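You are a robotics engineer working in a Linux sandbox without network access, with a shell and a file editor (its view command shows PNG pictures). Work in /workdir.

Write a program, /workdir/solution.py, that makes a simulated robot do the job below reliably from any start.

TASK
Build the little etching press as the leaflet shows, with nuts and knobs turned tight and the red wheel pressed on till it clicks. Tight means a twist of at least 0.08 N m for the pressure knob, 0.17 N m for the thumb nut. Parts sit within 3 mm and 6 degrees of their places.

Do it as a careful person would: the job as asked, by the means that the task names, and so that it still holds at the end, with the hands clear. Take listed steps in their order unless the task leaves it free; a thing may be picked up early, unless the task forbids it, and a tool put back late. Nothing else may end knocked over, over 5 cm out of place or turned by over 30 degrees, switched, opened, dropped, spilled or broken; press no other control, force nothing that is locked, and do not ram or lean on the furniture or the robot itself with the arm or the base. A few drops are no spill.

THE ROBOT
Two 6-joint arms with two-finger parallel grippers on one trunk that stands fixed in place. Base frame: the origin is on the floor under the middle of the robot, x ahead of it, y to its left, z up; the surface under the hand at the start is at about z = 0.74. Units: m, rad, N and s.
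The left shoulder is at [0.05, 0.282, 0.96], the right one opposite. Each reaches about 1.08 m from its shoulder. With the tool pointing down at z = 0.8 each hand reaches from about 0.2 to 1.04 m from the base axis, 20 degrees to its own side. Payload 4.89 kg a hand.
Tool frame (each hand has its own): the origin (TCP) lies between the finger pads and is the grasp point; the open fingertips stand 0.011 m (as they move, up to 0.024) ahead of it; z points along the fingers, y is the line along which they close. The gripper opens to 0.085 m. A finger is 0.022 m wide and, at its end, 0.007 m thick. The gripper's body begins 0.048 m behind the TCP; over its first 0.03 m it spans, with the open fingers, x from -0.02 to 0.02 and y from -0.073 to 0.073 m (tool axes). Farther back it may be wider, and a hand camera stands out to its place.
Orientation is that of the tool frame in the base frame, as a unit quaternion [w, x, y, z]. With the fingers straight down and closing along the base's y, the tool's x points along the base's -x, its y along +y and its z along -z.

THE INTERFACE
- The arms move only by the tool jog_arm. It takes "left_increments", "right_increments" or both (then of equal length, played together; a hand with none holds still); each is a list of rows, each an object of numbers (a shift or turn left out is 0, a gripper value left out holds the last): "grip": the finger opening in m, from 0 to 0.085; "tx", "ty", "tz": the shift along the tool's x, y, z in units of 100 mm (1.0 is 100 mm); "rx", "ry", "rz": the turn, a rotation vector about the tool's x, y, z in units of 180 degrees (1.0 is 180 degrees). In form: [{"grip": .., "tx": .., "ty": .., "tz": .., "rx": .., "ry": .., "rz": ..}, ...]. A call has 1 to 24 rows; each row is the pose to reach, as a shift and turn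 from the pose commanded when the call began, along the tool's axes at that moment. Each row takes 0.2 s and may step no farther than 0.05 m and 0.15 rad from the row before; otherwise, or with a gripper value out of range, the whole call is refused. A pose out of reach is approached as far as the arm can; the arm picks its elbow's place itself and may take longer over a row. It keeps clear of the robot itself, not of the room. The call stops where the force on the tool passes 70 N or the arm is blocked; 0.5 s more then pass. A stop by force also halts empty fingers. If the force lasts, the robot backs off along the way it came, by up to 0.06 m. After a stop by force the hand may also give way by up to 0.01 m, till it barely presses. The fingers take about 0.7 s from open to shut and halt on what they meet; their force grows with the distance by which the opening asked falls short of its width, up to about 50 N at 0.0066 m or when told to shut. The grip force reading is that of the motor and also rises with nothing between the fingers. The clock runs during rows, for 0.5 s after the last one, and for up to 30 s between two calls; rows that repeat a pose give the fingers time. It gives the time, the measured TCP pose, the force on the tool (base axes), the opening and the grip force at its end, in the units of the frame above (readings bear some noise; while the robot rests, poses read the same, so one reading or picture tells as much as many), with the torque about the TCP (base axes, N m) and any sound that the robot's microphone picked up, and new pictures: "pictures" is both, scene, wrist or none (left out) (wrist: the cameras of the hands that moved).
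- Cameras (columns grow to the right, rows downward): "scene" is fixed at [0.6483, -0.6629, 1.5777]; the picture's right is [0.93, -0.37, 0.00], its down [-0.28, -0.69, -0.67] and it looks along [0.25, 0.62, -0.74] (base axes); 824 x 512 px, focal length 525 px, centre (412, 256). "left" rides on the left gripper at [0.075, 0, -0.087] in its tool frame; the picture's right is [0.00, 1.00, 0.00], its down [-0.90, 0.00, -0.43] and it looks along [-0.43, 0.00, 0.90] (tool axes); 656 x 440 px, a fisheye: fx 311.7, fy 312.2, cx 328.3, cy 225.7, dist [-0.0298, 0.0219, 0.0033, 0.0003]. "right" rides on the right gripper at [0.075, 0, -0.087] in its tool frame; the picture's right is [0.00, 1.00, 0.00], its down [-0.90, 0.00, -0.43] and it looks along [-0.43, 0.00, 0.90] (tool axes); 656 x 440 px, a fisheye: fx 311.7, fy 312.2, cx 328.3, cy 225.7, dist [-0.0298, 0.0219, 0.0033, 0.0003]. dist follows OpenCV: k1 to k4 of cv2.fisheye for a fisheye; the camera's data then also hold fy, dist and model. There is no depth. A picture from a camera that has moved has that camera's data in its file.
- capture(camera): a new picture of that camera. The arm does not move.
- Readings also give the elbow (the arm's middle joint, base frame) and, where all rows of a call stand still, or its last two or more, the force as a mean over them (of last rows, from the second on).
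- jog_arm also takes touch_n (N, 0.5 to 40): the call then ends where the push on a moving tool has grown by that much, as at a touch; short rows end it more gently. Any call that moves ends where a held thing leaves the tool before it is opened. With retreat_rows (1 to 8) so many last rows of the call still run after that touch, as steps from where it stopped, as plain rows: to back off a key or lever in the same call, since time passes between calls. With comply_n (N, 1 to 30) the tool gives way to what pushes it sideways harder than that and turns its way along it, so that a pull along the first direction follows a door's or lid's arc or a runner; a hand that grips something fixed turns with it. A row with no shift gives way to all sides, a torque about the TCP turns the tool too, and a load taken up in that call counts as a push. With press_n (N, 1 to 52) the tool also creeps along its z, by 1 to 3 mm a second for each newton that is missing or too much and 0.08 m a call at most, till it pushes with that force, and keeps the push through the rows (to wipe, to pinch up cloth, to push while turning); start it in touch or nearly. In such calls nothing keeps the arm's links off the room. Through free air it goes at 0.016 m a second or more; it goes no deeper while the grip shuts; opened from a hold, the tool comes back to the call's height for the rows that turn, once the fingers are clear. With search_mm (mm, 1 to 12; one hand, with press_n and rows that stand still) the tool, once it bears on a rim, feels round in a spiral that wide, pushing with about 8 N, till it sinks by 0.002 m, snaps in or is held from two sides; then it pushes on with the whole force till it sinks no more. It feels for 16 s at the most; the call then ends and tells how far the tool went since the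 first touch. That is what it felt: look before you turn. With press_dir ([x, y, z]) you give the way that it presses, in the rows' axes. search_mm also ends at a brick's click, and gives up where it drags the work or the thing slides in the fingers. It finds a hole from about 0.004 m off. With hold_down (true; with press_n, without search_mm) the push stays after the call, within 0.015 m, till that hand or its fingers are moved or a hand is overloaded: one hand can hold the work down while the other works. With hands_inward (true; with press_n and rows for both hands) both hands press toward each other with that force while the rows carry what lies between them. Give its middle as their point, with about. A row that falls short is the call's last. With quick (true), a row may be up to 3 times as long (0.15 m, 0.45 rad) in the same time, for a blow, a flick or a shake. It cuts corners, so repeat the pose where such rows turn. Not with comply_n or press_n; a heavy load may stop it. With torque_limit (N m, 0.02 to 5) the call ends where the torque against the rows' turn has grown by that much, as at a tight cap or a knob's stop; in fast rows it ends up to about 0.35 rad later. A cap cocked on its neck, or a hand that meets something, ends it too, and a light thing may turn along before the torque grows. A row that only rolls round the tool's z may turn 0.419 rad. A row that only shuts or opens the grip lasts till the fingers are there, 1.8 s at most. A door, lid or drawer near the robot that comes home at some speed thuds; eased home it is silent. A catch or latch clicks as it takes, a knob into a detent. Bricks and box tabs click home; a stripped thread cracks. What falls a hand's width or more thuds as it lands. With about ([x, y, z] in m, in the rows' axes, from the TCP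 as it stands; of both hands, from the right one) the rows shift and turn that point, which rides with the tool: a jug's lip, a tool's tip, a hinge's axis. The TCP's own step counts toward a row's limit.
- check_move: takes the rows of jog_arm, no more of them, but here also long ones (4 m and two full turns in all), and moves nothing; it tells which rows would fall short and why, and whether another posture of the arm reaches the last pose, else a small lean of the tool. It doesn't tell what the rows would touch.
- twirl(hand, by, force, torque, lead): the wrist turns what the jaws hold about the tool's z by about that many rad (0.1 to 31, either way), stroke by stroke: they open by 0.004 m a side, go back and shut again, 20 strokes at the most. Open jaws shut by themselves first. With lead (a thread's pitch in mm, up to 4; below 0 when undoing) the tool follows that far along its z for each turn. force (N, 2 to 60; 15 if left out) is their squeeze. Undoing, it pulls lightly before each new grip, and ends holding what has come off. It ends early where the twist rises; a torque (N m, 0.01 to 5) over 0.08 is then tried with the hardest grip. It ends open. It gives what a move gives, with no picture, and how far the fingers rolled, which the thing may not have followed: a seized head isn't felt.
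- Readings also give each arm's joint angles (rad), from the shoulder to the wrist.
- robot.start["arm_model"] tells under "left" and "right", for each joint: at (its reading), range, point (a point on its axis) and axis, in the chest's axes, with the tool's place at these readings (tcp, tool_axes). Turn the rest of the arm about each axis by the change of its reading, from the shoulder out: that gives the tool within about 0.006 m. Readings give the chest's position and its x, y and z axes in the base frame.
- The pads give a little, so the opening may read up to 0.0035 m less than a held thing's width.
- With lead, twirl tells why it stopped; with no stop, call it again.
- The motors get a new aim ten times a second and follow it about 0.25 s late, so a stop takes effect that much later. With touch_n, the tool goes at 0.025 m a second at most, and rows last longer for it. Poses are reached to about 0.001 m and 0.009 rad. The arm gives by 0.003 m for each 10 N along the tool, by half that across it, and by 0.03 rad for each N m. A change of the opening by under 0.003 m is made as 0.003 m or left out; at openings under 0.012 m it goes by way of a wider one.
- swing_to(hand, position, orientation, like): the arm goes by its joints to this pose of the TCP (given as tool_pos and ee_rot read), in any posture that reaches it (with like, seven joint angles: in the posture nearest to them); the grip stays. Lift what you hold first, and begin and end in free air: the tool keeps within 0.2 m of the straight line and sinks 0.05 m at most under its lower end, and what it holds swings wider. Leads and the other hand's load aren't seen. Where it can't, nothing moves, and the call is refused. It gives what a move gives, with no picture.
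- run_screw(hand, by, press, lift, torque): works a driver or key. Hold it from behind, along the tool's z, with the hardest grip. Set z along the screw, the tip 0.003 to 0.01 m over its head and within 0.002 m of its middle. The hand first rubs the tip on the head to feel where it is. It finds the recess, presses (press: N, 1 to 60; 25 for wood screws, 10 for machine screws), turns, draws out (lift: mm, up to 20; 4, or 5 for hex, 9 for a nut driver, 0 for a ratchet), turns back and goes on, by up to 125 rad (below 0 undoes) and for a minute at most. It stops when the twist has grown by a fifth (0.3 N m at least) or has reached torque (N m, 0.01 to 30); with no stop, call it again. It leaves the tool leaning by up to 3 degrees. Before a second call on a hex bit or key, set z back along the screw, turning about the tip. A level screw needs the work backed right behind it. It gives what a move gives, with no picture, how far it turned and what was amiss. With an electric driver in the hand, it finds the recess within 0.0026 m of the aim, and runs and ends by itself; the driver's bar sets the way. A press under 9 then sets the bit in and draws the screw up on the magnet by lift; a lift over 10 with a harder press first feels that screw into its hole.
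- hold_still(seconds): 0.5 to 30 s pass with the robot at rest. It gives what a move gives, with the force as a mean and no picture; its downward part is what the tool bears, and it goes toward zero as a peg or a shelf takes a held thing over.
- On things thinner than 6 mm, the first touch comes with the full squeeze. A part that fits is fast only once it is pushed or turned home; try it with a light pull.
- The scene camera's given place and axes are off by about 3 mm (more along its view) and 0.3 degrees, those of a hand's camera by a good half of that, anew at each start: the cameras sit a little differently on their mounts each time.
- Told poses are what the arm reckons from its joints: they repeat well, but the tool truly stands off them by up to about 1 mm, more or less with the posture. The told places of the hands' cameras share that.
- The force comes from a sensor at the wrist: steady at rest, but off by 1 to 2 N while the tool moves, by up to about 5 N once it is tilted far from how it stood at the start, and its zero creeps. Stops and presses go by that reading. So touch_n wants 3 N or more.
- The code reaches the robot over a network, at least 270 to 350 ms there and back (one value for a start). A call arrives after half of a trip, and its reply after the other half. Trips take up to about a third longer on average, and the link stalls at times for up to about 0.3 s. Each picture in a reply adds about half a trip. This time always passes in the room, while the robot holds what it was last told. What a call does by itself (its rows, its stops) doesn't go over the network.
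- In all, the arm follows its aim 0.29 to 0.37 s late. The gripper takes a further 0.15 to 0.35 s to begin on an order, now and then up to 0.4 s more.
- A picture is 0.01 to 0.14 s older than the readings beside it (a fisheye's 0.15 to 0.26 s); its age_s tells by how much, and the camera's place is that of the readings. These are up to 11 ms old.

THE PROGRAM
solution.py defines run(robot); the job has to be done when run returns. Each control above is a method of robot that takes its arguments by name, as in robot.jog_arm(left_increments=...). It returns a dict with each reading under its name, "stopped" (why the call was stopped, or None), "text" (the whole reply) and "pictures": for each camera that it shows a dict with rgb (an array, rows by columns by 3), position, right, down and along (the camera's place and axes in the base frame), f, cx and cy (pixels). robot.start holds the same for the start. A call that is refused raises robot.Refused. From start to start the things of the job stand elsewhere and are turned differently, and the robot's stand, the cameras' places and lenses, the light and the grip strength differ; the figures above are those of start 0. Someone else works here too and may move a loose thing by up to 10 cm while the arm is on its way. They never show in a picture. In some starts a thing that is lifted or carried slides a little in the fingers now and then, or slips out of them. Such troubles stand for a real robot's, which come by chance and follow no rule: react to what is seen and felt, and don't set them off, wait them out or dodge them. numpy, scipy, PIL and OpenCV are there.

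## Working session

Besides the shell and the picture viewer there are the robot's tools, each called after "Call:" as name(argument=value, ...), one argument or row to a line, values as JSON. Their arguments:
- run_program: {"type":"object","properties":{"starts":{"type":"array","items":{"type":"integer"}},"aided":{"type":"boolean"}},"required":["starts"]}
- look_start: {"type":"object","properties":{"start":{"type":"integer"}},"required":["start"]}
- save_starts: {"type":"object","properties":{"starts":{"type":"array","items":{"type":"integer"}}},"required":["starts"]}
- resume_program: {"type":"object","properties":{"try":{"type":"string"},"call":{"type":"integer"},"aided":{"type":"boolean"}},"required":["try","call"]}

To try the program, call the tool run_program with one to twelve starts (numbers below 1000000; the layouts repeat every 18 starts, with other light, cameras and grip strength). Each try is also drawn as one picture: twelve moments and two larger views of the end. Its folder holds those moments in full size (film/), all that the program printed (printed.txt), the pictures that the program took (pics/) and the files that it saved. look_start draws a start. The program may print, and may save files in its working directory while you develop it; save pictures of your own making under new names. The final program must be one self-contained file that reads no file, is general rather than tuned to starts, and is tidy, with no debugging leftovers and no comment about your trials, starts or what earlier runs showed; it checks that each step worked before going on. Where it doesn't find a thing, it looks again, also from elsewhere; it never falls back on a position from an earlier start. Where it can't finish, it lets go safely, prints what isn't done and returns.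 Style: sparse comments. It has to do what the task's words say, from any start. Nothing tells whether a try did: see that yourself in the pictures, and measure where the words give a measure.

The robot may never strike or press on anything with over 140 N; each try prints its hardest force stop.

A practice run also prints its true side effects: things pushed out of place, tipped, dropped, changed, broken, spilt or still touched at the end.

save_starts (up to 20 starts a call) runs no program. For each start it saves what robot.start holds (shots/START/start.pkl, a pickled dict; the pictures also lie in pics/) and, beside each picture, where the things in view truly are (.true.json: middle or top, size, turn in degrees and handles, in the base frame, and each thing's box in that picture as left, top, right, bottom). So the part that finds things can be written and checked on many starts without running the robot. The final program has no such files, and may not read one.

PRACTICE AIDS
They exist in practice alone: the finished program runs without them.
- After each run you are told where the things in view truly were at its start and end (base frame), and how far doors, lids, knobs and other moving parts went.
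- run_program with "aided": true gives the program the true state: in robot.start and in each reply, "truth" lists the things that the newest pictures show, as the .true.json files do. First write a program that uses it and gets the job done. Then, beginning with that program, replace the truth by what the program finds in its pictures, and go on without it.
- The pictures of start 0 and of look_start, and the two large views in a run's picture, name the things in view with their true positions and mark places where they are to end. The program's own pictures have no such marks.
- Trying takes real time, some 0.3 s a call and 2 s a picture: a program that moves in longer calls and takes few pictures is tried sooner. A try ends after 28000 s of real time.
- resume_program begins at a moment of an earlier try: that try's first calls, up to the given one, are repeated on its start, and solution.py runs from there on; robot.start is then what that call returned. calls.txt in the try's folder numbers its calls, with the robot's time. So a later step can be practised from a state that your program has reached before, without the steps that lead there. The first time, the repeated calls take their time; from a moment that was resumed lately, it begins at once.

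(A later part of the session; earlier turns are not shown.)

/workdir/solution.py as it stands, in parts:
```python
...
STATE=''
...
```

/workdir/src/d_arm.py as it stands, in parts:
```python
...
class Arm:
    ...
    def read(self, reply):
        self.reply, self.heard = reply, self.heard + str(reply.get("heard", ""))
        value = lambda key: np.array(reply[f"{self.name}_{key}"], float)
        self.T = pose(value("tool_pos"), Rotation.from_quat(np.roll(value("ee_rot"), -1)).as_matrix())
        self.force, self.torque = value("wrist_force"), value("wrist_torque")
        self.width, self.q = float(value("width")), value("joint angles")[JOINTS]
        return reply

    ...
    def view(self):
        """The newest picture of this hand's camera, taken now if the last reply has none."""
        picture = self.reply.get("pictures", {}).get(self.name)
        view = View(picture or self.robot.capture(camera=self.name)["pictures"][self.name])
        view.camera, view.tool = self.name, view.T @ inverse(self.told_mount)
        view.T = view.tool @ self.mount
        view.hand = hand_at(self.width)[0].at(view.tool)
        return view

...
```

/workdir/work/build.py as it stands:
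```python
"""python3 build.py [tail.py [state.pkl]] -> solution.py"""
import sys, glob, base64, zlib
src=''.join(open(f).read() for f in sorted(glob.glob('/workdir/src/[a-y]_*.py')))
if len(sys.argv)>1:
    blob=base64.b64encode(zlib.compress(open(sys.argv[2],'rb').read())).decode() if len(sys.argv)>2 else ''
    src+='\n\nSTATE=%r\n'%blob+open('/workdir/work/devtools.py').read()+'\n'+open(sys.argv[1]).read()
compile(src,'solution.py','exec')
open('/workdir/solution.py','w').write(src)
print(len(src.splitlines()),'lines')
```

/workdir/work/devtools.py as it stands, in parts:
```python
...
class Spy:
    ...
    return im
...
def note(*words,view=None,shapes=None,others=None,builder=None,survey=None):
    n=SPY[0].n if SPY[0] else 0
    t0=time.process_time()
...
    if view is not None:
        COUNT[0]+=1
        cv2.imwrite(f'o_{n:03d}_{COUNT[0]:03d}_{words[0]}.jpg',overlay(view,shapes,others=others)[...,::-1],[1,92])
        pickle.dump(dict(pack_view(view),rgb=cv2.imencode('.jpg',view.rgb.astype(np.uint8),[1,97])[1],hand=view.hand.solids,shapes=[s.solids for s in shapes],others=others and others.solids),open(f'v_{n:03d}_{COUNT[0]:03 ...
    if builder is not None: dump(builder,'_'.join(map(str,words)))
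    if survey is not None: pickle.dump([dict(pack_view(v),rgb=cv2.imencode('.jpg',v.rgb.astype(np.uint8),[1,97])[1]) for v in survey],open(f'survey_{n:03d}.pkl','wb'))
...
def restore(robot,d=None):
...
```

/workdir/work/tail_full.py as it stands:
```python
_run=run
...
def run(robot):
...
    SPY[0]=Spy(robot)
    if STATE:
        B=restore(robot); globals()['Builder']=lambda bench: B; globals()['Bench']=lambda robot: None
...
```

Call:
run_program(
  starts=[0,21,23,25],
)

```text
start 0: the program crashed; ended at 123 s after 32 calls; force stops 0; side effects: none; picture: runs/019_start0/film.png
truly, at the start (base frame, m): drive roller middle [0.906, -0.111, 0.765], turned -90.0 degrees; top roller middle [0.915, -0.181, 0.765], turned -90.0 degrees; press bed middle [0.867, 0.33, 0.761], turned -90.0 degrees; grey press felt middle [0.778, 0.33, 0.759], turned -90.0 degrees; cream press felt middle [0.693, 0.33, 0.759], turned -90.0 degrees; side frame middle [0.95, 0.395, 0.809], turned -90.0 degrees; bearing block middle [0.745, -0.048, 0.76], turned 136.0 degrees; bridge bar middle [0.818, -0.132, 0.755], turned 93.0 degrees; side frame middle [0.95, 0.26, 0.809], turned -90.0 degrees; bearing block middle [0.707, 0.101, 0.76], turned 94.0 degrees; bridge bar middle [0.782, -0.307, 0.755], turned 95.0 degrees; thumb nut middle [0.631, 0.046, 0.749], turned -87.0 degrees; thumb nut middle [0.67, -0.113, 0.755], turned 125.0 degrees; thumb nut middle [0.749, -0.224, 0.755], turned -90.0 degrees; thumb nut middle [0.843, -0.231, 0.755], turned -8.0 degrees; pressure knob middle [0.69, -0.23, 0.774], turned -90.0 degrees
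truly, at the end (base frame, m): drive roller middle [0.906, -0.111, 0.765], turned -90.0 degrees; top roller middle [0.915, -0.181, 0.765], turned -90.0 degrees; press bed middle [0.867, 0.33, 0.761], turned -90.0 degrees; grey press felt middle [0.778, 0.33, 0.759], turned -90.0 degrees; cream press felt middle [0.693, 0.33, 0.759], turned -90.0 degrees; side frame middle [0.95, 0.395, 0.809], turned -90.0 degrees; bearing block middle [0.745, -0.048, 0.76], turned 136.0 degrees; bridge bar middle [0.818, -0.132, 0.755], turned 93.0 degrees; side frame middle [0.889, 0.06, 0.821], turned -90.0 degrees; bearing block middle [0.707, 0.101, 0.76], turned 94.0 degrees; bridge bar middle [0.782, -0.307, 0.755], turned 95.0 degrees; thumb nut middle [0.631, 0.046, 0.749], turned -87.0 degrees; thumb nut middle [0.67, -0.113, 0.755], turned 125.0 degrees; thumb nut middle [0.749, -0.224, 0.755], turned -90.0 degrees; thumb nut middle [0.843, -0.231, 0.755], turned -8.0 degrees; pressure knob middle [0.69, -0.23, 0.774], turned -90.0 degrees
0.45 0.53 [-138.18   41.22    0.04] 0.00
[20 56s] found bearing block 0.45 0.50 [ -99.91 -108.21    0.22] 0.00
[20 56s] found thumb nut 0.45 0.71 [-174.81 -173.1    -3.8 ] 0.00
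[20 56s] found thumb nut 0.45 0.67 [ -95.83 -284.26   -3.73] 0.00
[20 56s] found thumb nut 0.45 0.68 [  -1.83 -291.41   -3.74] 0.00
[20 56s] found thumb nut 0.45 0.65 [-214.33  -13.22  -10.76] 19.63
[20 56s] found pressure knob 0.45 0.58 [-154.82 -290.17   18.44] 0.00
[20 56s] found drive roller 0.35 0.43 [  70.12 -171.84    4.13] 0.00
[20 56s] found top roller 0.35 0.41 [  69.67 -241.78    4.14] 0.00
[20 56s] found pressure knob 0.35 0.44 [-205.74 -370.36   -5.75] 98.04
[20 56s] stock 18 18 
[20 56s] step 0
[20 56s] plan side frame 4.07 left [38, 38] [  0.    18.6  114.65] [30, 21]
[22 96s] hover side frame 0.72 [-0.07  1.53  0.  ] 0.10
[25 102s] closed 14.00 14.00 [-0.17  0.22 -0.39] [0.1 1.1 2. ]
[27 108s] held 0.63 0.63 [ 1.33 -0.06  0.25] [-0.02  0.62 -0.05]
[27 108s] press 0.69 [-0.68  0.58  0.  ] [ 0.04  0.06 -0.02]
[29 118s] lowered None [ 0.62 -0.68  0.61] [-1.4 -0.5  6.5] [0.12 0.16 0.  ]
Traceback (most recent call last):
  File "solution.py", line 1730, in run
    _run(SPY[0])
    ~~~~^^^^^^^^
  File "solution.py", line 1663, in run
    builder.build()
    ~~~~~~~~~~~~~^^
  File "solution.py", line 1651, in build
    self.install(step)
    ~~~~~~~~~~~~^^^^^^
  File "solution.py", line 1619, in install
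    self.insert(part, step, plan)
    ~~~~~~~~~~~^^^^^^^^^^^^^^^^^^
  File "solution.py", line 1586, in insert
    seen = self.inspect(arm, part, place)
  File "solution.py", line 1555, in inspect
    bench, views = self.bench, [arm.view()]
                                ~~~~~~~~^^
  File "solution.py", line 624, in view
    view = View(picture or self.read(self.robot.capture(camera=self.name))["pictures"][self.name])
                           ~~~~~~~~~^^^^^^^^^^^^^^^^^^^^^^^^^^^^^^^^^^^^^^
  File "solution.py", line 536, in read
    self.T = pose(value("tool_pos"), Rotation.from_quat(np.roll(value("ee_rot"), -1)).as_matrix())
                  ~~~~~^^^^^^^^^^^^
  File "solution.py", line 535, in <lambda>
    value = lambda key: np.array(reply[f"{self.name}_{key}"], float)
                                 ~~~~~^^^^^^^^^^^^^^^^^^^^^^
KeyError: 'left_tool_pos'

start 21: the program crashed; ended at 135 s after 35 calls; force stops 0; side effects: none; picture: runs/019_start21/film.png
truly, at the start (base frame, m): drive roller middle [0.906, -0.061, 0.765], turned -90.0 degrees; top roller middle [0.915, -0.131, 0.765], turned -90.0 degrees; press bed middle [0.867, 0.38, 0.761], turned -90.0 degrees; grey press felt middle [0.778, 0.38, 0.759], turned -90.0 degrees; cream press felt middle [0.693, 0.38, 0.759], turned -90.0 degrees; side frame middle [0.95, 0.445, 0.809], turned -90.0 degrees; bearing block middle [0.675, 0.169, 0.76], turned -94.0 degrees; bridge bar middle [0.803, -0.08, 0.755], turned -90.0 degrees; side frame middle [0.95, 0.31, 0.809], turned -90.0 degrees; bearing block middle [0.617, -0.038, 0.751], turned 90.0 degrees; bridge bar middle [0.826, -0.258, 0.755], turned -32.0 degrees; thumb nut middle [0.671, 0.106, 0.755], turned -179.0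 degrees; thumb nut middle [0.728, 0.044, 0.755], turned 25.0 degrees; thumb nut middle [0.699, -0.112, 0.755], turned 163.0 degrees; thumb nut middle [0.751, -0.005, 0.755], turned -24.0 degrees; pressure knob middle [0.647, -0.145, 0.757], turned 159.0 degrees
truly, at the end (base frame, m): drive roller middle [0.906, -0.061, 0.765], turned -90.0 degrees; top roller middle [0.915, -0.131, 0.765], turned -90.0 degrees; press bed middle [0.867, 0.38, 0.761], turned -90.0 degrees; grey press felt middle [0.778, 0.38, 0.759], turned -90.0 degrees; cream press felt middle [0.693, 0.38, 0.759], turned -90.0 degrees; side frame middle [0.95, 0.445, 0.809], turned -90.0 degrees; bearing block middle [0.675, 0.169, 0.76], turned -94.0 degrees; bridge bar middle [0.803, -0.08, 0.755], turned -90.0 degrees; side frame middle [0.89, 0.11, 0.821], turned -90.0 degrees; bearing block middle [0.617, -0.038, 0.751], turned 90.0 degrees; bridge bar middle [0.826, -0.258, 0.755], turned -32.0 degrees; thumb nut middle [0.671, 0.106, 0.755], turned -179.0 degrees; thumb nut middle [0.728, 0.044, 0.755], turned 25.0 degrees; thumb nut middle [0.699, -0.112, 0.755], turned 163.0 degrees; thumb nut middle [0.751, -0.005, 0.755], turned -24.0 degrees; pressure knob middle [0.647, -0.145, 0.757], turned 159.0 degrees
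.05] 0.00
[20 55s] found thumb nut 0.45 0.70 [-173.6    -4.2    -4.17] 0.00
[20 55s] found drive roller 0.35 0.39 [  70.28 -170.92    3.99] 0.00
[20 55s] found top roller 0.35 0.37 [  70.17 -241.01    4.03] 0.00
[20 55s] found pressure knob 0.35 0.44 [ -98.76 -285.5    -0.09] 73.83
[20 55s] found pressure knob 0.35 0.42 [-191.4  -254.23   -2.09] 66.98
[20 55s] stock 18 18 
[20 55s] step 0
[20 55s] plan side frame 3.84 left [30, 30] [  0.    19.24 114.22] [30, 21]
[22 96s] hover side frame 0.76 [0.63 1.13 0.  ] 0.14
[25 102s] closed 14.10 14.00 [ 0.11  0.15 -0.16] [-0.2 -0.1  0.9]
[27 108s] held 0.67 0.67 [ 1.12 -0.06  0.49] [-0.18 -0.34  0.15]
[27 108s] press 0.69 [1.1  1.08 0.37] [ 0.02  0.01 -0.09]
[29 113s] lowered the force on the tool changed by as much [  0.21  -0.44 129.43] [-2.  -0.1 -1.1] [ 0.17 -0.16  0.07]
[30 115s] lowered the force on the tool changed by as much [  0.11  -0.64 129.43] [-0.8  0.1 -1.5] [ 0.09 -0.08  0.04]
[31 126s] searched [-1.59 -2.04 48.93] [ 0.1 -0.7 -3.5] None
[32 129s] lowered None [-1.79 -1.84  0.13] [ 2.4 -0.6  3.1] [-0.16  0.03  0.12]
Traceback (most recent call last):
  File "solution.py", line 1730, in run
    _run(SPY[0])
    ~~~~^^^^^^^^
  File "solution.py", line 1663, in run
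    builder.build()
    ~~~~~~~~~~~~~^^
  File "solution.py", line 1651, in build
    self.install(step)
    ~~~~~~~~~~~~^^^^^^
  File "solution.py", line 1619, in install
    self.insert(part, step, plan)
    ~~~~~~~~~~~^^^^^^^^^^^^^^^^^^
  File "solution.py", line 1586, in insert
    seen = self.inspect(arm, part, place)
  File "solution.py", line 1555, in inspect
    bench, views = self.bench, [arm.view()]
                                ~~~~~~~~^^
  File "solution.py", line 624, in view
    view = View(picture or self.read(self.robot.capture(camera=self.name))["pictures"][self.name])
                           ~~~~~~~~~^^^^^^^^^^^^^^^^^^^^^^^^^^^^^^^^^^^^^^
  File "solution.py", line 536, in read
    self.T = pose(value("tool_pos"), Rotation.from_quat(np.roll(value("ee_rot"), -1)).as_matrix())
                  ~~~~~^^^^^^^^^^^^
  File "solution.py", line 535, in <lambda>
    value = lambda key: np.array(reply[f"{self.name}_{key}"], float)
                                 ~~~~~^^^^^^^^^^^^^^^^^^^^^^
KeyError: 'left_tool_pos'

start 23: the program crashed; ended at 133 s after 35 calls; force stops 0; side effects: none; picture: runs/019_start23/film.png
truly, at the start (base frame, m): drive roller middle [0.906, -0.211, 0.765], turned -90.0 degrees; top roller middle [0.915, -0.281, 0.765], turned -90.0 degrees; press bed middle [0.867, 0.23, 0.761], turned -90.0 degrees; grey press felt middle [0.778, 0.23, 0.759], turned -90.0 degrees; cream press felt middle [0.693, 0.23, 0.759], turned -90.0 degrees; side frame middle [0.95, 0.295, 0.809], turned -90.0 degrees; bearing block middle [0.752, -0.303, 0.76], turned 92.0 degrees; bridge bar middle [0.632, -0.03, 0.754], turned -47.0 degrees; side frame middle [0.95, 0.16, 0.809], turned -90.0 degrees; bearing block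 middle [0.684, -0.14, 0.76], turned 141.0 degrees; bridge bar middle [0.868, -0.386, 0.755], turned -71.0 degrees; thumb nut middle [0.707, -0.279, 0.755], turned -47.0 degrees; thumb nut middle [0.773, -0.225, 0.755], turned -77.0 degrees; thumb nut middle [0.739, -0.345, 0.755], turned -113.0 degrees; thumb nut middle [0.814, -0.279, 0.755], turned -167.0 degrees; pressure knob middle [0.731, -0.061, 0.759], turned 33.0 degrees
truly, at the end (base frame, m): drive roller middle [0.906, -0.211, 0.765], turned -90.0 degrees; top roller middle [0.915, -0.281, 0.765], turned -90.0 degrees; press bed middle [0.867, 0.23, 0.761], turned -90.0 degrees; grey press felt middle [0.778, 0.23, 0.759], turned -90.0 degrees; cream press felt middle [0.693, 0.23, 0.759], turned -90.0 degrees; side frame middle [0.95, 0.295, 0.809], turned -90.0 degrees; bearing block middle [0.752, -0.303, 0.76], turned 92.0 degrees; bridge bar middle [0.632, -0.03, 0.754], turned -47.0 degrees; side frame middle [0.89, -0.039, 0.821], turned -90.0 degrees; bearing block middle [0.684, -0.14, 0.76], turned 141.0 degrees; bridge bar middle [0.868, -0.386, 0.755], turned -71.0 degrees; thumb nut middle [0.707, -0.279, 0.755], turned -47.0 degrees; thumb nut middle [0.773, -0.225, 0.755], turned -77.0 degrees; thumb nut middle [0.739, -0.345, 0.755], turned -113.0 degrees; thumb nut middle [0.814, -0.279, 0.755], turned -167.0 degrees; pressure knob middle [0.731, -0.061, 0.759], turned 33.0 degrees
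95] 73.83
[20 55s] found bearing block 0.35 0.40 [ -92.44 -262.72   -0.33] 0.00
[20 55s] found bearing block 0.35 0.38 [-160.63 -100.19   -0.12] 0.00
[20 55s] found pressure knob 0.35 0.37 [-110.8   -26.99    0.04] 73.83
[20 55s] found drive roller 0.30 0.31 [  70.07 -171.01    3.96] 0.00
[20 55s] found top roller 0.30 0.31 [  69.89 -240.87    3.96] 0.00
[20 55s] stock 18 18 
[20 55s] step 0
[20 55s] plan side frame 5.06 left [45, 45] [  0.   18.1 115.1] [30, 21]
[22 96s] hover side frame 0.73 [-0.46  1.42  0.  ] 0.02
[25 102s] closed 14.10 14.00 [ 0.09  0.53 -0.8 ] [4.4 0.9 1.5]
[27 108s] held 0.62 0.62 [0.53 0.04 1.59] [-0.05  1.28 -0.01]
[27 108s] press 0.68 [ 0.7   0.25 -0.47] [ 0.06 -0.02  0.08]
[29 112s] lowered the force on the tool changed by as much [  0.53   0.87 147.27] [ 3.3  0.1 -0.5] [ 0.09  0.24 -0.31]
[30 113s] lowered the force on the tool changed by as much [  0.73   0.87 146.97] [ 3.   1.  -0.1] [ 0.09  0.38 -0.36]
[31 124s] searched [ 0.53 -0.83 66.07] [ 2.8 -0.7 -2.6] None
[32 128s] lowered None [ 0.63 -0.73 -0.63] [ 2.3 -2.1  5.2] [ 0.17  0.56 -0.46]
Traceback (most recent call last):
  File "solution.py", line 1730, in run
    _run(SPY[0])
    ~~~~^^^^^^^^
  File "solution.py", line 1663, in run
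    builder.build()
    ~~~~~~~~~~~~~^^
  File "solution.py", line 1651, in build
    self.install(step)
    ~~~~~~~~~~~~^^^^^^
  File "solution.py", line 1619, in install
    self.insert(part, step, plan)
    ~~~~~~~~~~~^^^^^^^^^^^^^^^^^^
  File "solution.py", line 1586, in insert
    seen = self.inspect(arm, part, place)
  File "solution.py", line 1555, in inspect
    bench, views = self.bench, [arm.view()]
                                ~~~~~~~~^^
  File "solution.py", line 624, in view
    view = View(picture or self.read(self.robot.capture(camera=self.name))["pictures"][self.name])
                           ~~~~~~~~~^^^^^^^^^^^^^^^^^^^^^^^^^^^^^^^^^^^^^^
  File "solution.py", line 536, in read
    self.T = pose(value("tool_pos"), Rotation.from_quat(np.roll(value("ee_rot"), -1)).as_matrix())
                  ~~~~~^^^^^^^^^^^^
  File "solution.py", line 535, in <lambda>
    value = lambda key: np.array(reply[f"{self.name}_{key}"], float)
                                 ~~~~~^^^^^^^^^^^^^^^^^^^^^^
KeyError: 'left_tool_pos'

start 25: the program crashed; ended at 124 s after 32 calls; force stops 0; side effects: none; picture: runs/019_start25/film.png
truly, at the start (base frame, m): drive roller middle [0.906, -0.111, 0.765], turned -90.0 degrees; top roller middle [0.915, -0.181, 0.765], turned -90.0 degrees; press bed middle [0.867, 0.33, 0.761], turned -90.0 degrees; grey press felt middle [0.778, 0.33, 0.759], turned -90.0 degrees; cream press felt middle [0.693, 0.33, 0.759], turned -90.0 degrees; side frame middle [0.95, 0.395, 0.809], turned -90.0 degrees; bearing block middle [0.746, 0.129, 0.76], turned -87.0 degrees; bridge bar middle [0.721, 0.057, 0.755], turned -138.0 degrees; side frame middle [0.95, 0.26, 0.809], turned -90.0 degrees; bearing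 block middle [0.743, -0.268, 0.76], turned 165.0 degrees; bridge bar middle [0.837, -0.281, 0.755], turned -69.0 degrees; thumb nut middle [0.648, -0.001, 0.755], turned -22.0 degrees; thumb nut middle [0.723, -0.013, 0.755], turned -97.0 degrees; thumb nut middle [0.631, -0.185, 0.748], turned -77.0 degrees; thumb nut middle [0.627, -0.101, 0.752], turned -83.0 degrees; pressure knob middle [0.768, -0.174, 0.759], turned -157.0 degrees
truly, at the end (base frame, m): drive roller middle [0.906, -0.111, 0.765], turned -90.0 degrees; top roller middle [0.915, -0.181, 0.765], turned -90.0 degrees; press bed middle [0.867, 0.33, 0.761], turned -90.0 degrees; grey press felt middle [0.778, 0.33, 0.759], turned -90.0 degrees; cream press felt middle [0.693, 0.33, 0.759], turned -90.0 degrees; side frame middle [0.95, 0.395, 0.809], turned -90.0 degrees; bearing block middle [0.746, 0.129, 0.76], turned -87.0 degrees; bridge bar middle [0.721, 0.057, 0.755], turned -138.0 degrees; side frame middle [0.891, 0.06, 0.821], turned -90.0 degrees; bearing block middle [0.743, -0.268, 0.76], turned 165.0 degrees; bridge bar middle [0.837, -0.281, 0.755], turned -69.0 degrees; thumb nut middle [0.648, -0.001, 0.755], turned -22.0 degrees; thumb nut middle [0.723, -0.013, 0.755], turned -97.0 degrees; thumb nut middle [0.631, -0.185, 0.748], turned -77.0 degrees; thumb nut middle [0.627, -0.101, 0.752], turned -83.0 degrees; pressure knob middle [0.768, -0.174, 0.759], turned -157.0 degrees
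0.55 [  81.63 -330.56   14.69] 0.00
[20 56s] found thumb nut 0.45 0.64 [-121.79  -72.6    -3.88] 0.00
[20 56s] found thumb nut 0.45 0.58 [-213.68 -245.12  -10.71] 22.84
[20 56s] found thumb nut 0.45 0.56 [-196.77  -60.93   -3.9 ] 0.00
[20 56s] found drive roller 0.35 0.37 [  70.25 -171.09    3.98] 0.00
[20 56s] found bearing block 0.35 0.44 [-101.47 -328.02   -0.23] 0.00
[20 56s] found pressure knob 0.35 0.37 [ -71.5  -238.62   -0.04] 73.83
[20 56s] found thumb nut 0.35 0.37 [-218.63 -161.02   -8.8 ] 90.00
[20 56s] found top roller 0.30 0.33 [  69.89 -241.01    4.03] 0.00
[20 56s] found pressure knob 0.30 0.35 [-189.   -352.4     0.01] 73.83
[20 56s] stock 18 18 
[20 56s] step 0
[20 56s] plan side frame 4.13 left [38, 38] [  0.    18.6  114.65] [30, 21]
[22 97s] hover side frame 0.72 [-0.07  0.97  0.  ] 0.09
[25 103s] closed 14.10 14.00 [0.02 0.06 0.36] [ 0.  -0.4  1. ]
[27 108s] held 0.62 0.62 [ 0.88 -0.04  0.03] [-0.02  0.7  -0.08]
[27 108s] press 0.68 [ 0.42  0.02 -0.15] [-0.01 -0.04  0.04]
[29 118s] lowered None [ 0.79 -0.21  0.58] [-1.   0.6  4.5] [-0.1   0.11  0.05]
Traceback (most recent call last):
  File "solution.py", line 1730, in run
    _run(SPY[0])
    ~~~~^^^^^^^^
  File "solution.py", line 1663, in run
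    builder.build()
    ~~~~~~~~~~~~~^^
  File "solution.py", line 1651, in build
    self.install(step)
    ~~~~~~~~~~~~^^^^^^
  File "solution.py", line 1619, in install
    self.insert(part, step, plan)
    ~~~~~~~~~~~^^^^^^^^^^^^^^^^^^
  File "solution.py", line 1586, in insert
    seen = self.inspect(arm, part, place)
  File "solution.py", line 1555, in inspect
    bench, views = self.bench, [arm.view()]
                                ~~~~~~~~^^
  File "solution.py", line 624, in view
    view = View(picture or self.read(self.robot.capture(camera=self.name))["pictures"][self.name])
                           ~~~~~~~~~^^^^^^^^^^^^^^^^^^^^^^^^^^^^^^^^^^^^^^
  File "solution.py", line 536, in read
    self.T = pose(value("tool_pos"), Rotation.from_quat(np.roll(value("ee_rot"), -1)).as_matrix())
                  ~~~~~^^^^^^^^^^^^
  File "solution.py", line 535, in <lambda>
    value = lambda key: np.array(reply[f"{self.name}_{key}"], float)
                                 ~~~~~^^^^^^^^^^^^^^^^^^^^^^
KeyError: 'left_tool_pos'
```

```bash
cd /workdir; python3 - <<'EOF'
def sub(f,a,b,n=1):
    s=open(f).read(); assert s.count(a)>=1,(f,a); open(f,'w').write(s.replace(a,b) if n==0 else s.replace(a,b,n))
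sub('src/d_arm.py','''self.read(self.robot.capture(camera=self.name))["pictures"][self.name])''','''self.robot.capture(camera=self.name)["pictures"][self.name])''')
s=open('work/devtools.py').read()
s=s.replace("    print(f'[{n} {SPY[0].t if SPY[0] else 0:.0f}s]',*[f'{w:.2f}' if isinstance(w,(float,np.floating)) else w for w in words],flush=True)",
"    print(f'[{n} {SPY[0].t if SPY[0] else 0:.0f}s]',*[f'{w:.2f}' if isinstance(w,(float,np.floating)) else w for w in words],flush=True,file=LOG)")
s=s.replace("SPY=[None]; COUNT=[0]","SPY=[None]; COUNT=[0]; LOG=open('log.txt','w')")
open('work/devtools.py','w').write(s)
open('work/tail_full.py','w').write('''_run=run
_print=print
def print(*a,file=None,**k):
    _print(*a,**dict(k,flush=True),file=LOG)
    if file is None: _print(f'[{SPY[0].n}]',*a)
def run(robot):
    import traceback
    SPY[0]=Spy(robot)
    if STATE:
        B=restore(robot); globals()['Builder']=lambda bench: B; globals()['Bench']=lambda robot: None
    try: _run(SPY[0])
    except Exception: print('CRASH',traceback.format_exc()[-900:])
    print('cpu',round(time.process_time()),'time',SPY[0].t)
''')
EOF
cd work; python3 build.py tail_full.py
```

```text
1737 lines
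```

Call:
run_program(
  starts=[0,21],
)

```text
start 0: the program ran to its end; ended at 2048 s after 619 calls; force stops 0; side effects: none; picture: runs/020_start0/film.png
truly, at the start (base frame, m): drive roller middle [0.906, -0.111, 0.765], turned -90.0 degrees; top roller middle [0.915, -0.181, 0.765], turned -90.0 degrees; press bed middle [0.867, 0.33, 0.761], turned -90.0 degrees; grey press felt middle [0.778, 0.33, 0.759], turned -90.0 degrees; cream press felt middle [0.693, 0.33, 0.759], turned -90.0 degrees; side frame middle [0.95, 0.395, 0.809], turned -90.0 degrees; bearing block middle [0.745, -0.048, 0.76], turned 136.0 degrees; bridge bar middle [0.818, -0.132, 0.755], turned 93.0 degrees; side frame middle [0.95, 0.26, 0.809], turned -90.0 degrees; bearing block middle [0.707, 0.101, 0.76], turned 94.0 degrees; bridge bar middle [0.782, -0.307, 0.755], turned 95.0 degrees; thumb nut middle [0.631, 0.046, 0.749], turned -87.0 degrees; thumb nut middle [0.67, -0.113, 0.755], turned 125.0 degrees; thumb nut middle [0.749, -0.224, 0.755], turned -90.0 degrees; thumb nut middle [0.843, -0.231, 0.755], turned -8.0 degrees; pressure knob middle [0.69, -0.23, 0.774], turned -90.0 degrees
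truly, at the end (base frame, m): drive roller middle [0.838, 0.063, 0.795], turned -90.0 degrees; top roller middle [0.846, 0.062, 0.845], turned -90.0 degrees; press bed middle [0.846, 0.062, 0.815], turned -90.0 degrees; grey press felt middle [0.846, 0.062, 0.821], turned 90.0 degrees; cream press felt middle [0.846, 0.064, 0.826], turned -90.0 degrees; side frame middle [0.801, 0.063, 0.821], turned 90.0 degrees; bearing block middle [0.891, 0.063, 0.862], turned 90.0 degrees; bridge bar middle [0.891, 0.062, 0.886], turned 90.0 degrees; side frame middle [0.891, 0.063, 0.821], turned -90.0 degrees; bearing block middle [0.801, 0.063, 0.862], turned 90.0 degrees; bridge bar middle [0.801, 0.063, 0.886], turned -90.0 degrees; thumb nut middle [0.801, 0.023, 0.899], turned -24.0 degrees; thumb nut middle [0.891, 0.102, 0.899], turned 149.0 degrees; thumb nut middle [0.891, 0.022, 0.899], turned -81.0 degrees; thumb nut middle [0.801, 0.103, 0.899], turned 14.0 degrees; pressure knob middle [0.891, 0.062, 0.898], turned -75.0 degrees
[619] The press is built.
[619] cpu 163 time 2047.4

start 21: the program ran to its end; ended at 2047 s after 621 calls; force stops 0; side effects: none; picture: runs/020_start21/film.png
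truly, at the start (base frame, m): drive roller middle [0.906, -0.061, 0.765], turned -90.0 degrees; top roller middle [0.915, -0.131, 0.765], turned -90.0 degrees; press bed middle [0.867, 0.38, 0.761], turned -90.0 degrees; grey press felt middle [0.778, 0.38, 0.759], turned -90.0 degrees; cream press felt middle [0.693, 0.38, 0.759], turned -90.0 degrees; side frame middle [0.95, 0.445, 0.809], turned -90.0 degrees; bearing block middle [0.675, 0.169, 0.76], turned -94.0 degrees; bridge bar middle [0.803, -0.08, 0.755], turned -90.0 degrees; side frame middle [0.95, 0.31, 0.809], turned -90.0 degrees; bearing block middle [0.617, -0.038, 0.751], turned 90.0 degrees; bridge bar middle [0.826, -0.258, 0.755], turned -32.0 degrees; thumb nut middle [0.671, 0.106, 0.755], turned -179.0 degrees; thumb nut middle [0.728, 0.044, 0.755], turned 25.0 degrees; thumb nut middle [0.699, -0.112, 0.755], turned 163.0 degrees; thumb nut middle [0.751, -0.005, 0.755], turned -24.0 degrees; pressure knob middle [0.647, -0.145, 0.757], turned 159.0 degrees
truly, at the end (base frame, m): drive roller middle [0.839, 0.113, 0.795], turned -90.0 degrees; top roller middle [0.847, 0.112, 0.845], turned -90.0 degrees; press bed middle [0.848, 0.113, 0.815], turned -90.0 degrees; grey press felt middle [0.848, 0.113, 0.821], turned -90.0 degrees; cream press felt middle [0.848, 0.112, 0.826], turned -90.0 degrees; side frame middle [0.803, 0.113, 0.821], turned 90.0 degrees; bearing block middle [0.892, 0.112, 0.862], turned -90.0 degrees; bridge bar middle [0.892, 0.113, 0.886], turned -90.0 degrees; side frame middle [0.892, 0.112, 0.821], turned -90.0 degrees; bearing block middle [0.803, 0.113, 0.862], turned 90.0 degrees; bridge bar middle [0.803, 0.112, 0.886], turned 90.0 degrees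; thumb nut middle [0.892, 0.072, 0.899], turned -166.0 degrees; thumb nut middle [0.802, 0.152, 0.899], turned 34.0 degrees; thumb nut middle [0.892, 0.152, 0.899], turned -163.0 degrees; thumb nut middle [0.802, 0.072, 0.899], turned -31.0 degrees; pressure knob middle [0.803, 0.112, 0.898], turned -164.0 degrees
[621] The press is built.
[621] cpu 195 time 2046.9
```

```bash
cd /workdir; ls runs/020_start0 | grep -v '^[ov]_\|^st_'; grep -v "found\|stroke [0-9-]" runs/020_start0/log.txt | cut -c1-150 | sed 's/the force on the tool changed by as much/TOUCH/' | head -120
```

```text
calls.txt
film
film.png
log.txt
pics
printed.txt
solution.py
survey_020.pkl
[20 56s] stock 18 18 
[20 56s] step 0
[20 56s] plan side frame 4.10 left [38, 38] [  0.    18.6  114.65] [30, 21]
[22 97s] hover side frame 0.71 [-0.34  1.44  0.  ] 0.17
[25 103s] closed 14.00 14.00 [-0.34  0.13 -0.11] [0.1 0.8 1.5]
[27 109s] held 0.66 0.66 [ 1.2  -0.07  0.6 ] [ 0.05  0.56 -0.25]
[27 109s] press 0.69 [-0.56  0.34 -0.04] [0.04 0.06 0.03]
[29 118s] lowered None [ 0.44 -0.63  0.02] [-0.4  0.1  6. ] [-0.2   0.18 -0.03]
[32 123s] press 0.64 [0.25 0.93 0.54] [ 0.05  0.03 -0.1 ]
[32 123s] inspect 0.48 [ 0.    0.   -0.31] 0.00
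[32 123s] step 1
[32 123s] plan side frame 2.59 left [0, 0] [  0.     0.   113.49] [30, 21]
[33 127s] hover side frame 0.76 [0.57 0.64 0.  ] 0.21
[36 133s] closed 14.00 14.00 [-0.47 -0.09 -0.67] [-0.2 -0.4  0.3]
[39 145s] held 0.62 0.62 [ 1.28 -0.01  0.23] [-0.    0.28  0.04]
[39 145s] press 0.60 [-1.16  0.4  -0.04] [0.01 0.12 0.02]
[41 150s] lowered TOUCH [  0.16   0.16 129.64] [ 0.3  0.3 -2.2] [-0.06 -0.04  0.02]
[42 151s] lowered TOUCH [  0.26   0.16 129.64] [-0.1  0.4 -1.8] [-0.08 -0.15  0.04]
[43 162s] searched [ 1.66 -1.44 48.94] [ 0.2  0.1 -3.7] None
[44 165s] lowered None [ 1.16 -0.54  0.24] [0.1 0.7 2.6] [-0.34 -0.03  0.01]
[47 170s] press 0.58 [-1.85  0.64  0.56] [0.03 0.1  0.01]
[47 170s] inspect 0.48 [ 0.    0.   -0.06] 0.00
[47 170s] step 2
[47 170s] plan drive roller 1.47 right [15, 15] [  7.19   0.   -17.94] [48, 39]
[50 187s] hover drive roller 0.38 [ 0.06 -0.3   0.  ] 0.13
[53 193s] closed 31.70 32.00 [ 0.04 -0.18  0.03] [-0.1  1.6  0.2]
[55 200s] held 0.54 0.54 [-0.31 -0.09 -0.35] [-0.02  0.51 -0.09]
[55 200s] press 0.58 [-0.23 -0.47  0.25] [ 0.06 -0.01 -0.02]
[57 208s] lowered None [ 0.84  0.17 -0.03] [-0.9 -0.1  3.9] [-0.05 -0.01  0.03]
[60 213s] press 0.57 [-0.1  -0.48  0.61] [ 0.04 -0.01 -0.06]
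[60 213s] inspect 0.44 [ 0.    0.   -0.44] 0.00
[60 213s] step 3
[60 213s] plan press bed 2.97 left [15, 15] [  0.   -68.88  22.49] [72, 63]
[63 232s] hover press bed 0.69 [0.95 0.93 0.  ] 0.11
[66 238s] closed 56.40 56.00 [-0.03  0.21  0.12] [ 0.1 -0.5  0.8]
[68 246s] held 0.76 0.76 [ 1.17 -0.07  0.75] [-0.18 -0.3   0.44]
[68 246s] press 0.61 [0.24 1.35 1.  ] [-0.02  0.07 -0.02]
[70 252s] lowered None [ 0.07 -0.59 -2.03] [ 0.4 -2.8  3.6] [ 0.11 -0.04 -0.06]
[73 257s] press 0.54 [0.07 1.55 0.77] [ 0.01  0.06 -0.04]
[73 257s] inspect 0.59 [ 0.24 -0.77  0.  ] 0.15
[73 257s] step 4
[73 257s] plan grey felt 3.31 left [8, 8] [ 0.   72.59 23.42] [68, 59]
[74 261s] hover grey felt 0.61 [0.76 1.22 0.  ] 0.05
[77 267s] closed 52.00 52.00 [ 0.14 -0.11 -0.21] [ 0.  -1.1 -0.1]
[80 282s] held 0.65 0.65 [0.44 0.05 0.03] [ 0.07  0.12 -0.41]
[80 282s] press 0.47 [-1.72  0.25  1.28] [-0.04  0.02 -0.08]
[82 288s] lowered None [ 0.35  0.59 -1.67] [0.  0.  5.1] [0.04 0.16 0.  ]
[85 292s] press 0.54 [-1.73  0.25  0.79] [ 0.04 -0.07  0.  ]
[85 292s] inspect 0.71 [-1.1   2.22  0.  ] 0.09
[88 301s] closed 52.00 52.00 [ 0.08  0.35 -0.78] [-0.3  0.2  0. ]
[91 305s] lowered None [ 0.27 -0.18 -0.1 ] [-2.1 -0.1  7.8] [0.05 0.13 0.  ]
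[94 309s] press 0.53 [-1.76  0.34  0.77] [ 0.06 -0.08  0.02]
[94 309s] inspect 0.74 [-0.52 -0.57  0.  ] 0.55
[94 309s] step 5
[94 309s] plan cream felt 3.31 left [8, 8] [  0.   -72.59  23.42] [68, 59]
[96 318s] hover cream felt 0.77 [0.14 0.95 0.  ] 0.05
[99 325s] closed 52.00 52.00 [-0.61 -0.33 -0.72] [-0.4  0.2  0.5]
[101 332s] held 0.76 0.76 [ 1.24 -0.04  0.61] [ 0.03  0.22 -0.19]
[101 332s] press 0.61 [0.21 1.34 0.96] [-0.04  0.03 -0.07]
[103 338s] lowered None [-0.41 -0.04 -1.69] [-0.1  0.1  4.9] [-0.04  0.08  0.01]
[106 342s] press 0.53 [0.18 1.31 0.85] [-0.12  0.04 -0.08]
[106 342s] inspect 0.84 [-0.19  0.84  0.  ] 0.08
[106 342s] step 6
[106 342s] plan top roller 1.17 right [15, 15] [ 4.81  0.   17.94] [48, 39]
[109 356s] hover top roller 0.43 [ 0.47 -0.43  0.  ] 0.01
[112 362s] closed 31.70 32.00 [-0.27 -0.11 -0.03] [-0.3  0.5  0.1]
[114 370s] held 0.52 0.52 [-0.4  -0.13 -0.31] [-0.04  0.47 -0.17]
[114 370s] press 0.53 [-0.14 -0.45 -0.  ] [ 0.08  0.05 -0.05]
[116 376s] lowered None [ 0.52  0.15 -0.22] [-1.  -0.9  6.4] [0.02 0.09 0.07]
[119 380s] press 0.51 [-0.13 -0.45  0.32] [ 0.02  0.   -0.04]
[119 380s] inspect 0.45 [ 0.   0.  -0.8] 0.00
[119 380s] step 7
[119 380s] plan bearing block 1.73 left [22, 22] [ 0.    9.48 36.46] [37, 28]
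[123 397s] hover bearing block 0.59 [-0.92  0.09  0.  ] 0.91
[126 403s] closed 21.30 21.00 [-0.57  0.29 -0.35] [-0.3  0.3  1.4]
[128 411s] held 0.52 0.52 [-1.27 -0.01  1.41] [-0.05 -0.91  0.04]
[128 411s] press 0.51 [-1.62  0.37  0.92] [ 0.15  0.03 -0.11]
[130 416s] lowered None [ 0.49 -0.69 -1.42] [ 1.8 -2.6  3.1] [-0.21 -0.02 -0.02]
[133 419s] press 0.49 [-1.77  0.56  0.71] [ 0.05  0.07 -0.03]
[133 419s] inspect 0.44 [ 0.    0.   -1.11] 0.00
[133 419s] step 8
[133 419s] plan bearing block 1.17 left [0, 0] [ 0.   0.  36.3] [37, 28]
[134 427s] hover bearing block 0.55 [-1.29  0.21  0.  ] 0.18
[137 433s] closed 21.30 21.00 [ 0.4   0.08 -0.04] [ 0.2 -0.5  0. ]
[139 439s] held 0.49 0.49 [-1.16  0.01  0.11] [-0.12  0.23  0.08]
[139 439s] press 0.54 [-1.55  0.99  0.24] [0.   0.03 0.03]
[141 444s] lowered None [ 0.34 -0.42 -1.25] [ 2.6 -2.   5.5] [ 0.01  0.03 -0.05]
[144 448s] press 0.52 [-1.59  1.15  0.26] [-0.02 -0.   -0.01]
[144 448s] inspect 0.48 [ 0.    0.   -1.21] 0.00
[144 448s] step 9
[144 448s] plan bridge bar 2.45 left [22, 22] [ 0.    9.52 29.56] [34, 25]
[146 462s] hover bridge bar 0.80 [0.52 1.43 0.  ] 0.08
[149 468s] closed 17.90 18.00 [-0.1   0.22 -0.45] [0.  0.7 0.9]
[151 476s] held 0.74 0.74 [ 0.72 -0.01  0.78] [ 0.05  0.13 -0.13]
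[151 476s] press 0.60 [0.07 1.58 0.95] [-0.   -0.02 -0.11]
[153 481s] lowered TOUCH [ 0.1  -0.59  9.14] [ 0.  -0.4  2.2] [0.11 0.01 0.  ]
[154 482s] lowered TOUCH [ 0.5  -0.59  9.14] [0.  0.8 1.1] [-0.14  0.08 -0.05]
[155 489s] searched [-0.5  -1.49 -1.26] [0.3 0.9 2.3] stopped in row 2 (left hand): it sank and bears again, or is held from two sides; the commanded 
[156 490s] lowered None [-0.3  -1.39 -1.26] [-0.5  1.   7.1] [0.13 0.1  0.03]
[159 494s] press 0.57 [-0.06  1.44  0.25] [-0.05  0.01 -0.29]
[159 494s] inspect 0.69 [ 0.    0.   -0.33] 0.00
[159 494s] step 10
[159 494s] plan bridge bar 1.41 right [8, 8] [ 0.    3.19 28.68] [34, 25]
[161 506s] hover bridge bar 0.65 [ 0.2  -0.91  0.  ] 0.02
[164 512s] closed 17.90 18.00 [ 0.49  0.72 -0.84] [-0.4  0.2  0.3]
[167 524s] held 0.67 0.67 [0.11 0.03 0.36] [ 0.02 -0.21 -0.02]
[167 524s] press 0.57 [0.17 0.33 0.23] [ 0.12  0.18 -0.17]
[169 529s] lowered None [ 0.27 -0.18 -0.49] [-0.4  0.2  6.4] [-0.02 -0.03 -0.02]
[172 532s] press 0.56 [-0.51  0.34  0.45] [ 0.08  0.16 -0.16]
[172 532s] inspect 0.67 [ 0.    0.   -0.04] 0.00
[172 532s] step 11
[172 532s] plan thumb nut 2.33 left [8, 8] [ 0.    2.87 28.93] [40, 31]
[176 551s] hover thumb nut 0.52 [-0.55 -0.    0.  ] 0.00
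[179 557s] closed 23.10 24.40 [ 0.38  0.29 -0.72] [ 0.3 -0.5  0.5]
[181 564s] held 0.80 0.80 [-1.32 -0.01  0.88] [-0.01  0.19  0.  ]
[181 564s] press 0.56 [-0.03 -0.08 -0.11] [0.13 0.14 0.02]
[183 568s] lowered None [ 0.87 -0.26  0.06] [ 0.6 -0.4  5.9] [ 0.05 -0.03  0.03]
[186 572s] press 0.58 [-0.22 -0.16  0.16] [0.1  0.07 0.05]
[186 572s] inspect 0.59 [0.   0.   1.08] 0.00
[186 572s] stroke plan left 8.00 [ 0.   -2.66 27.45] -30 -190
```

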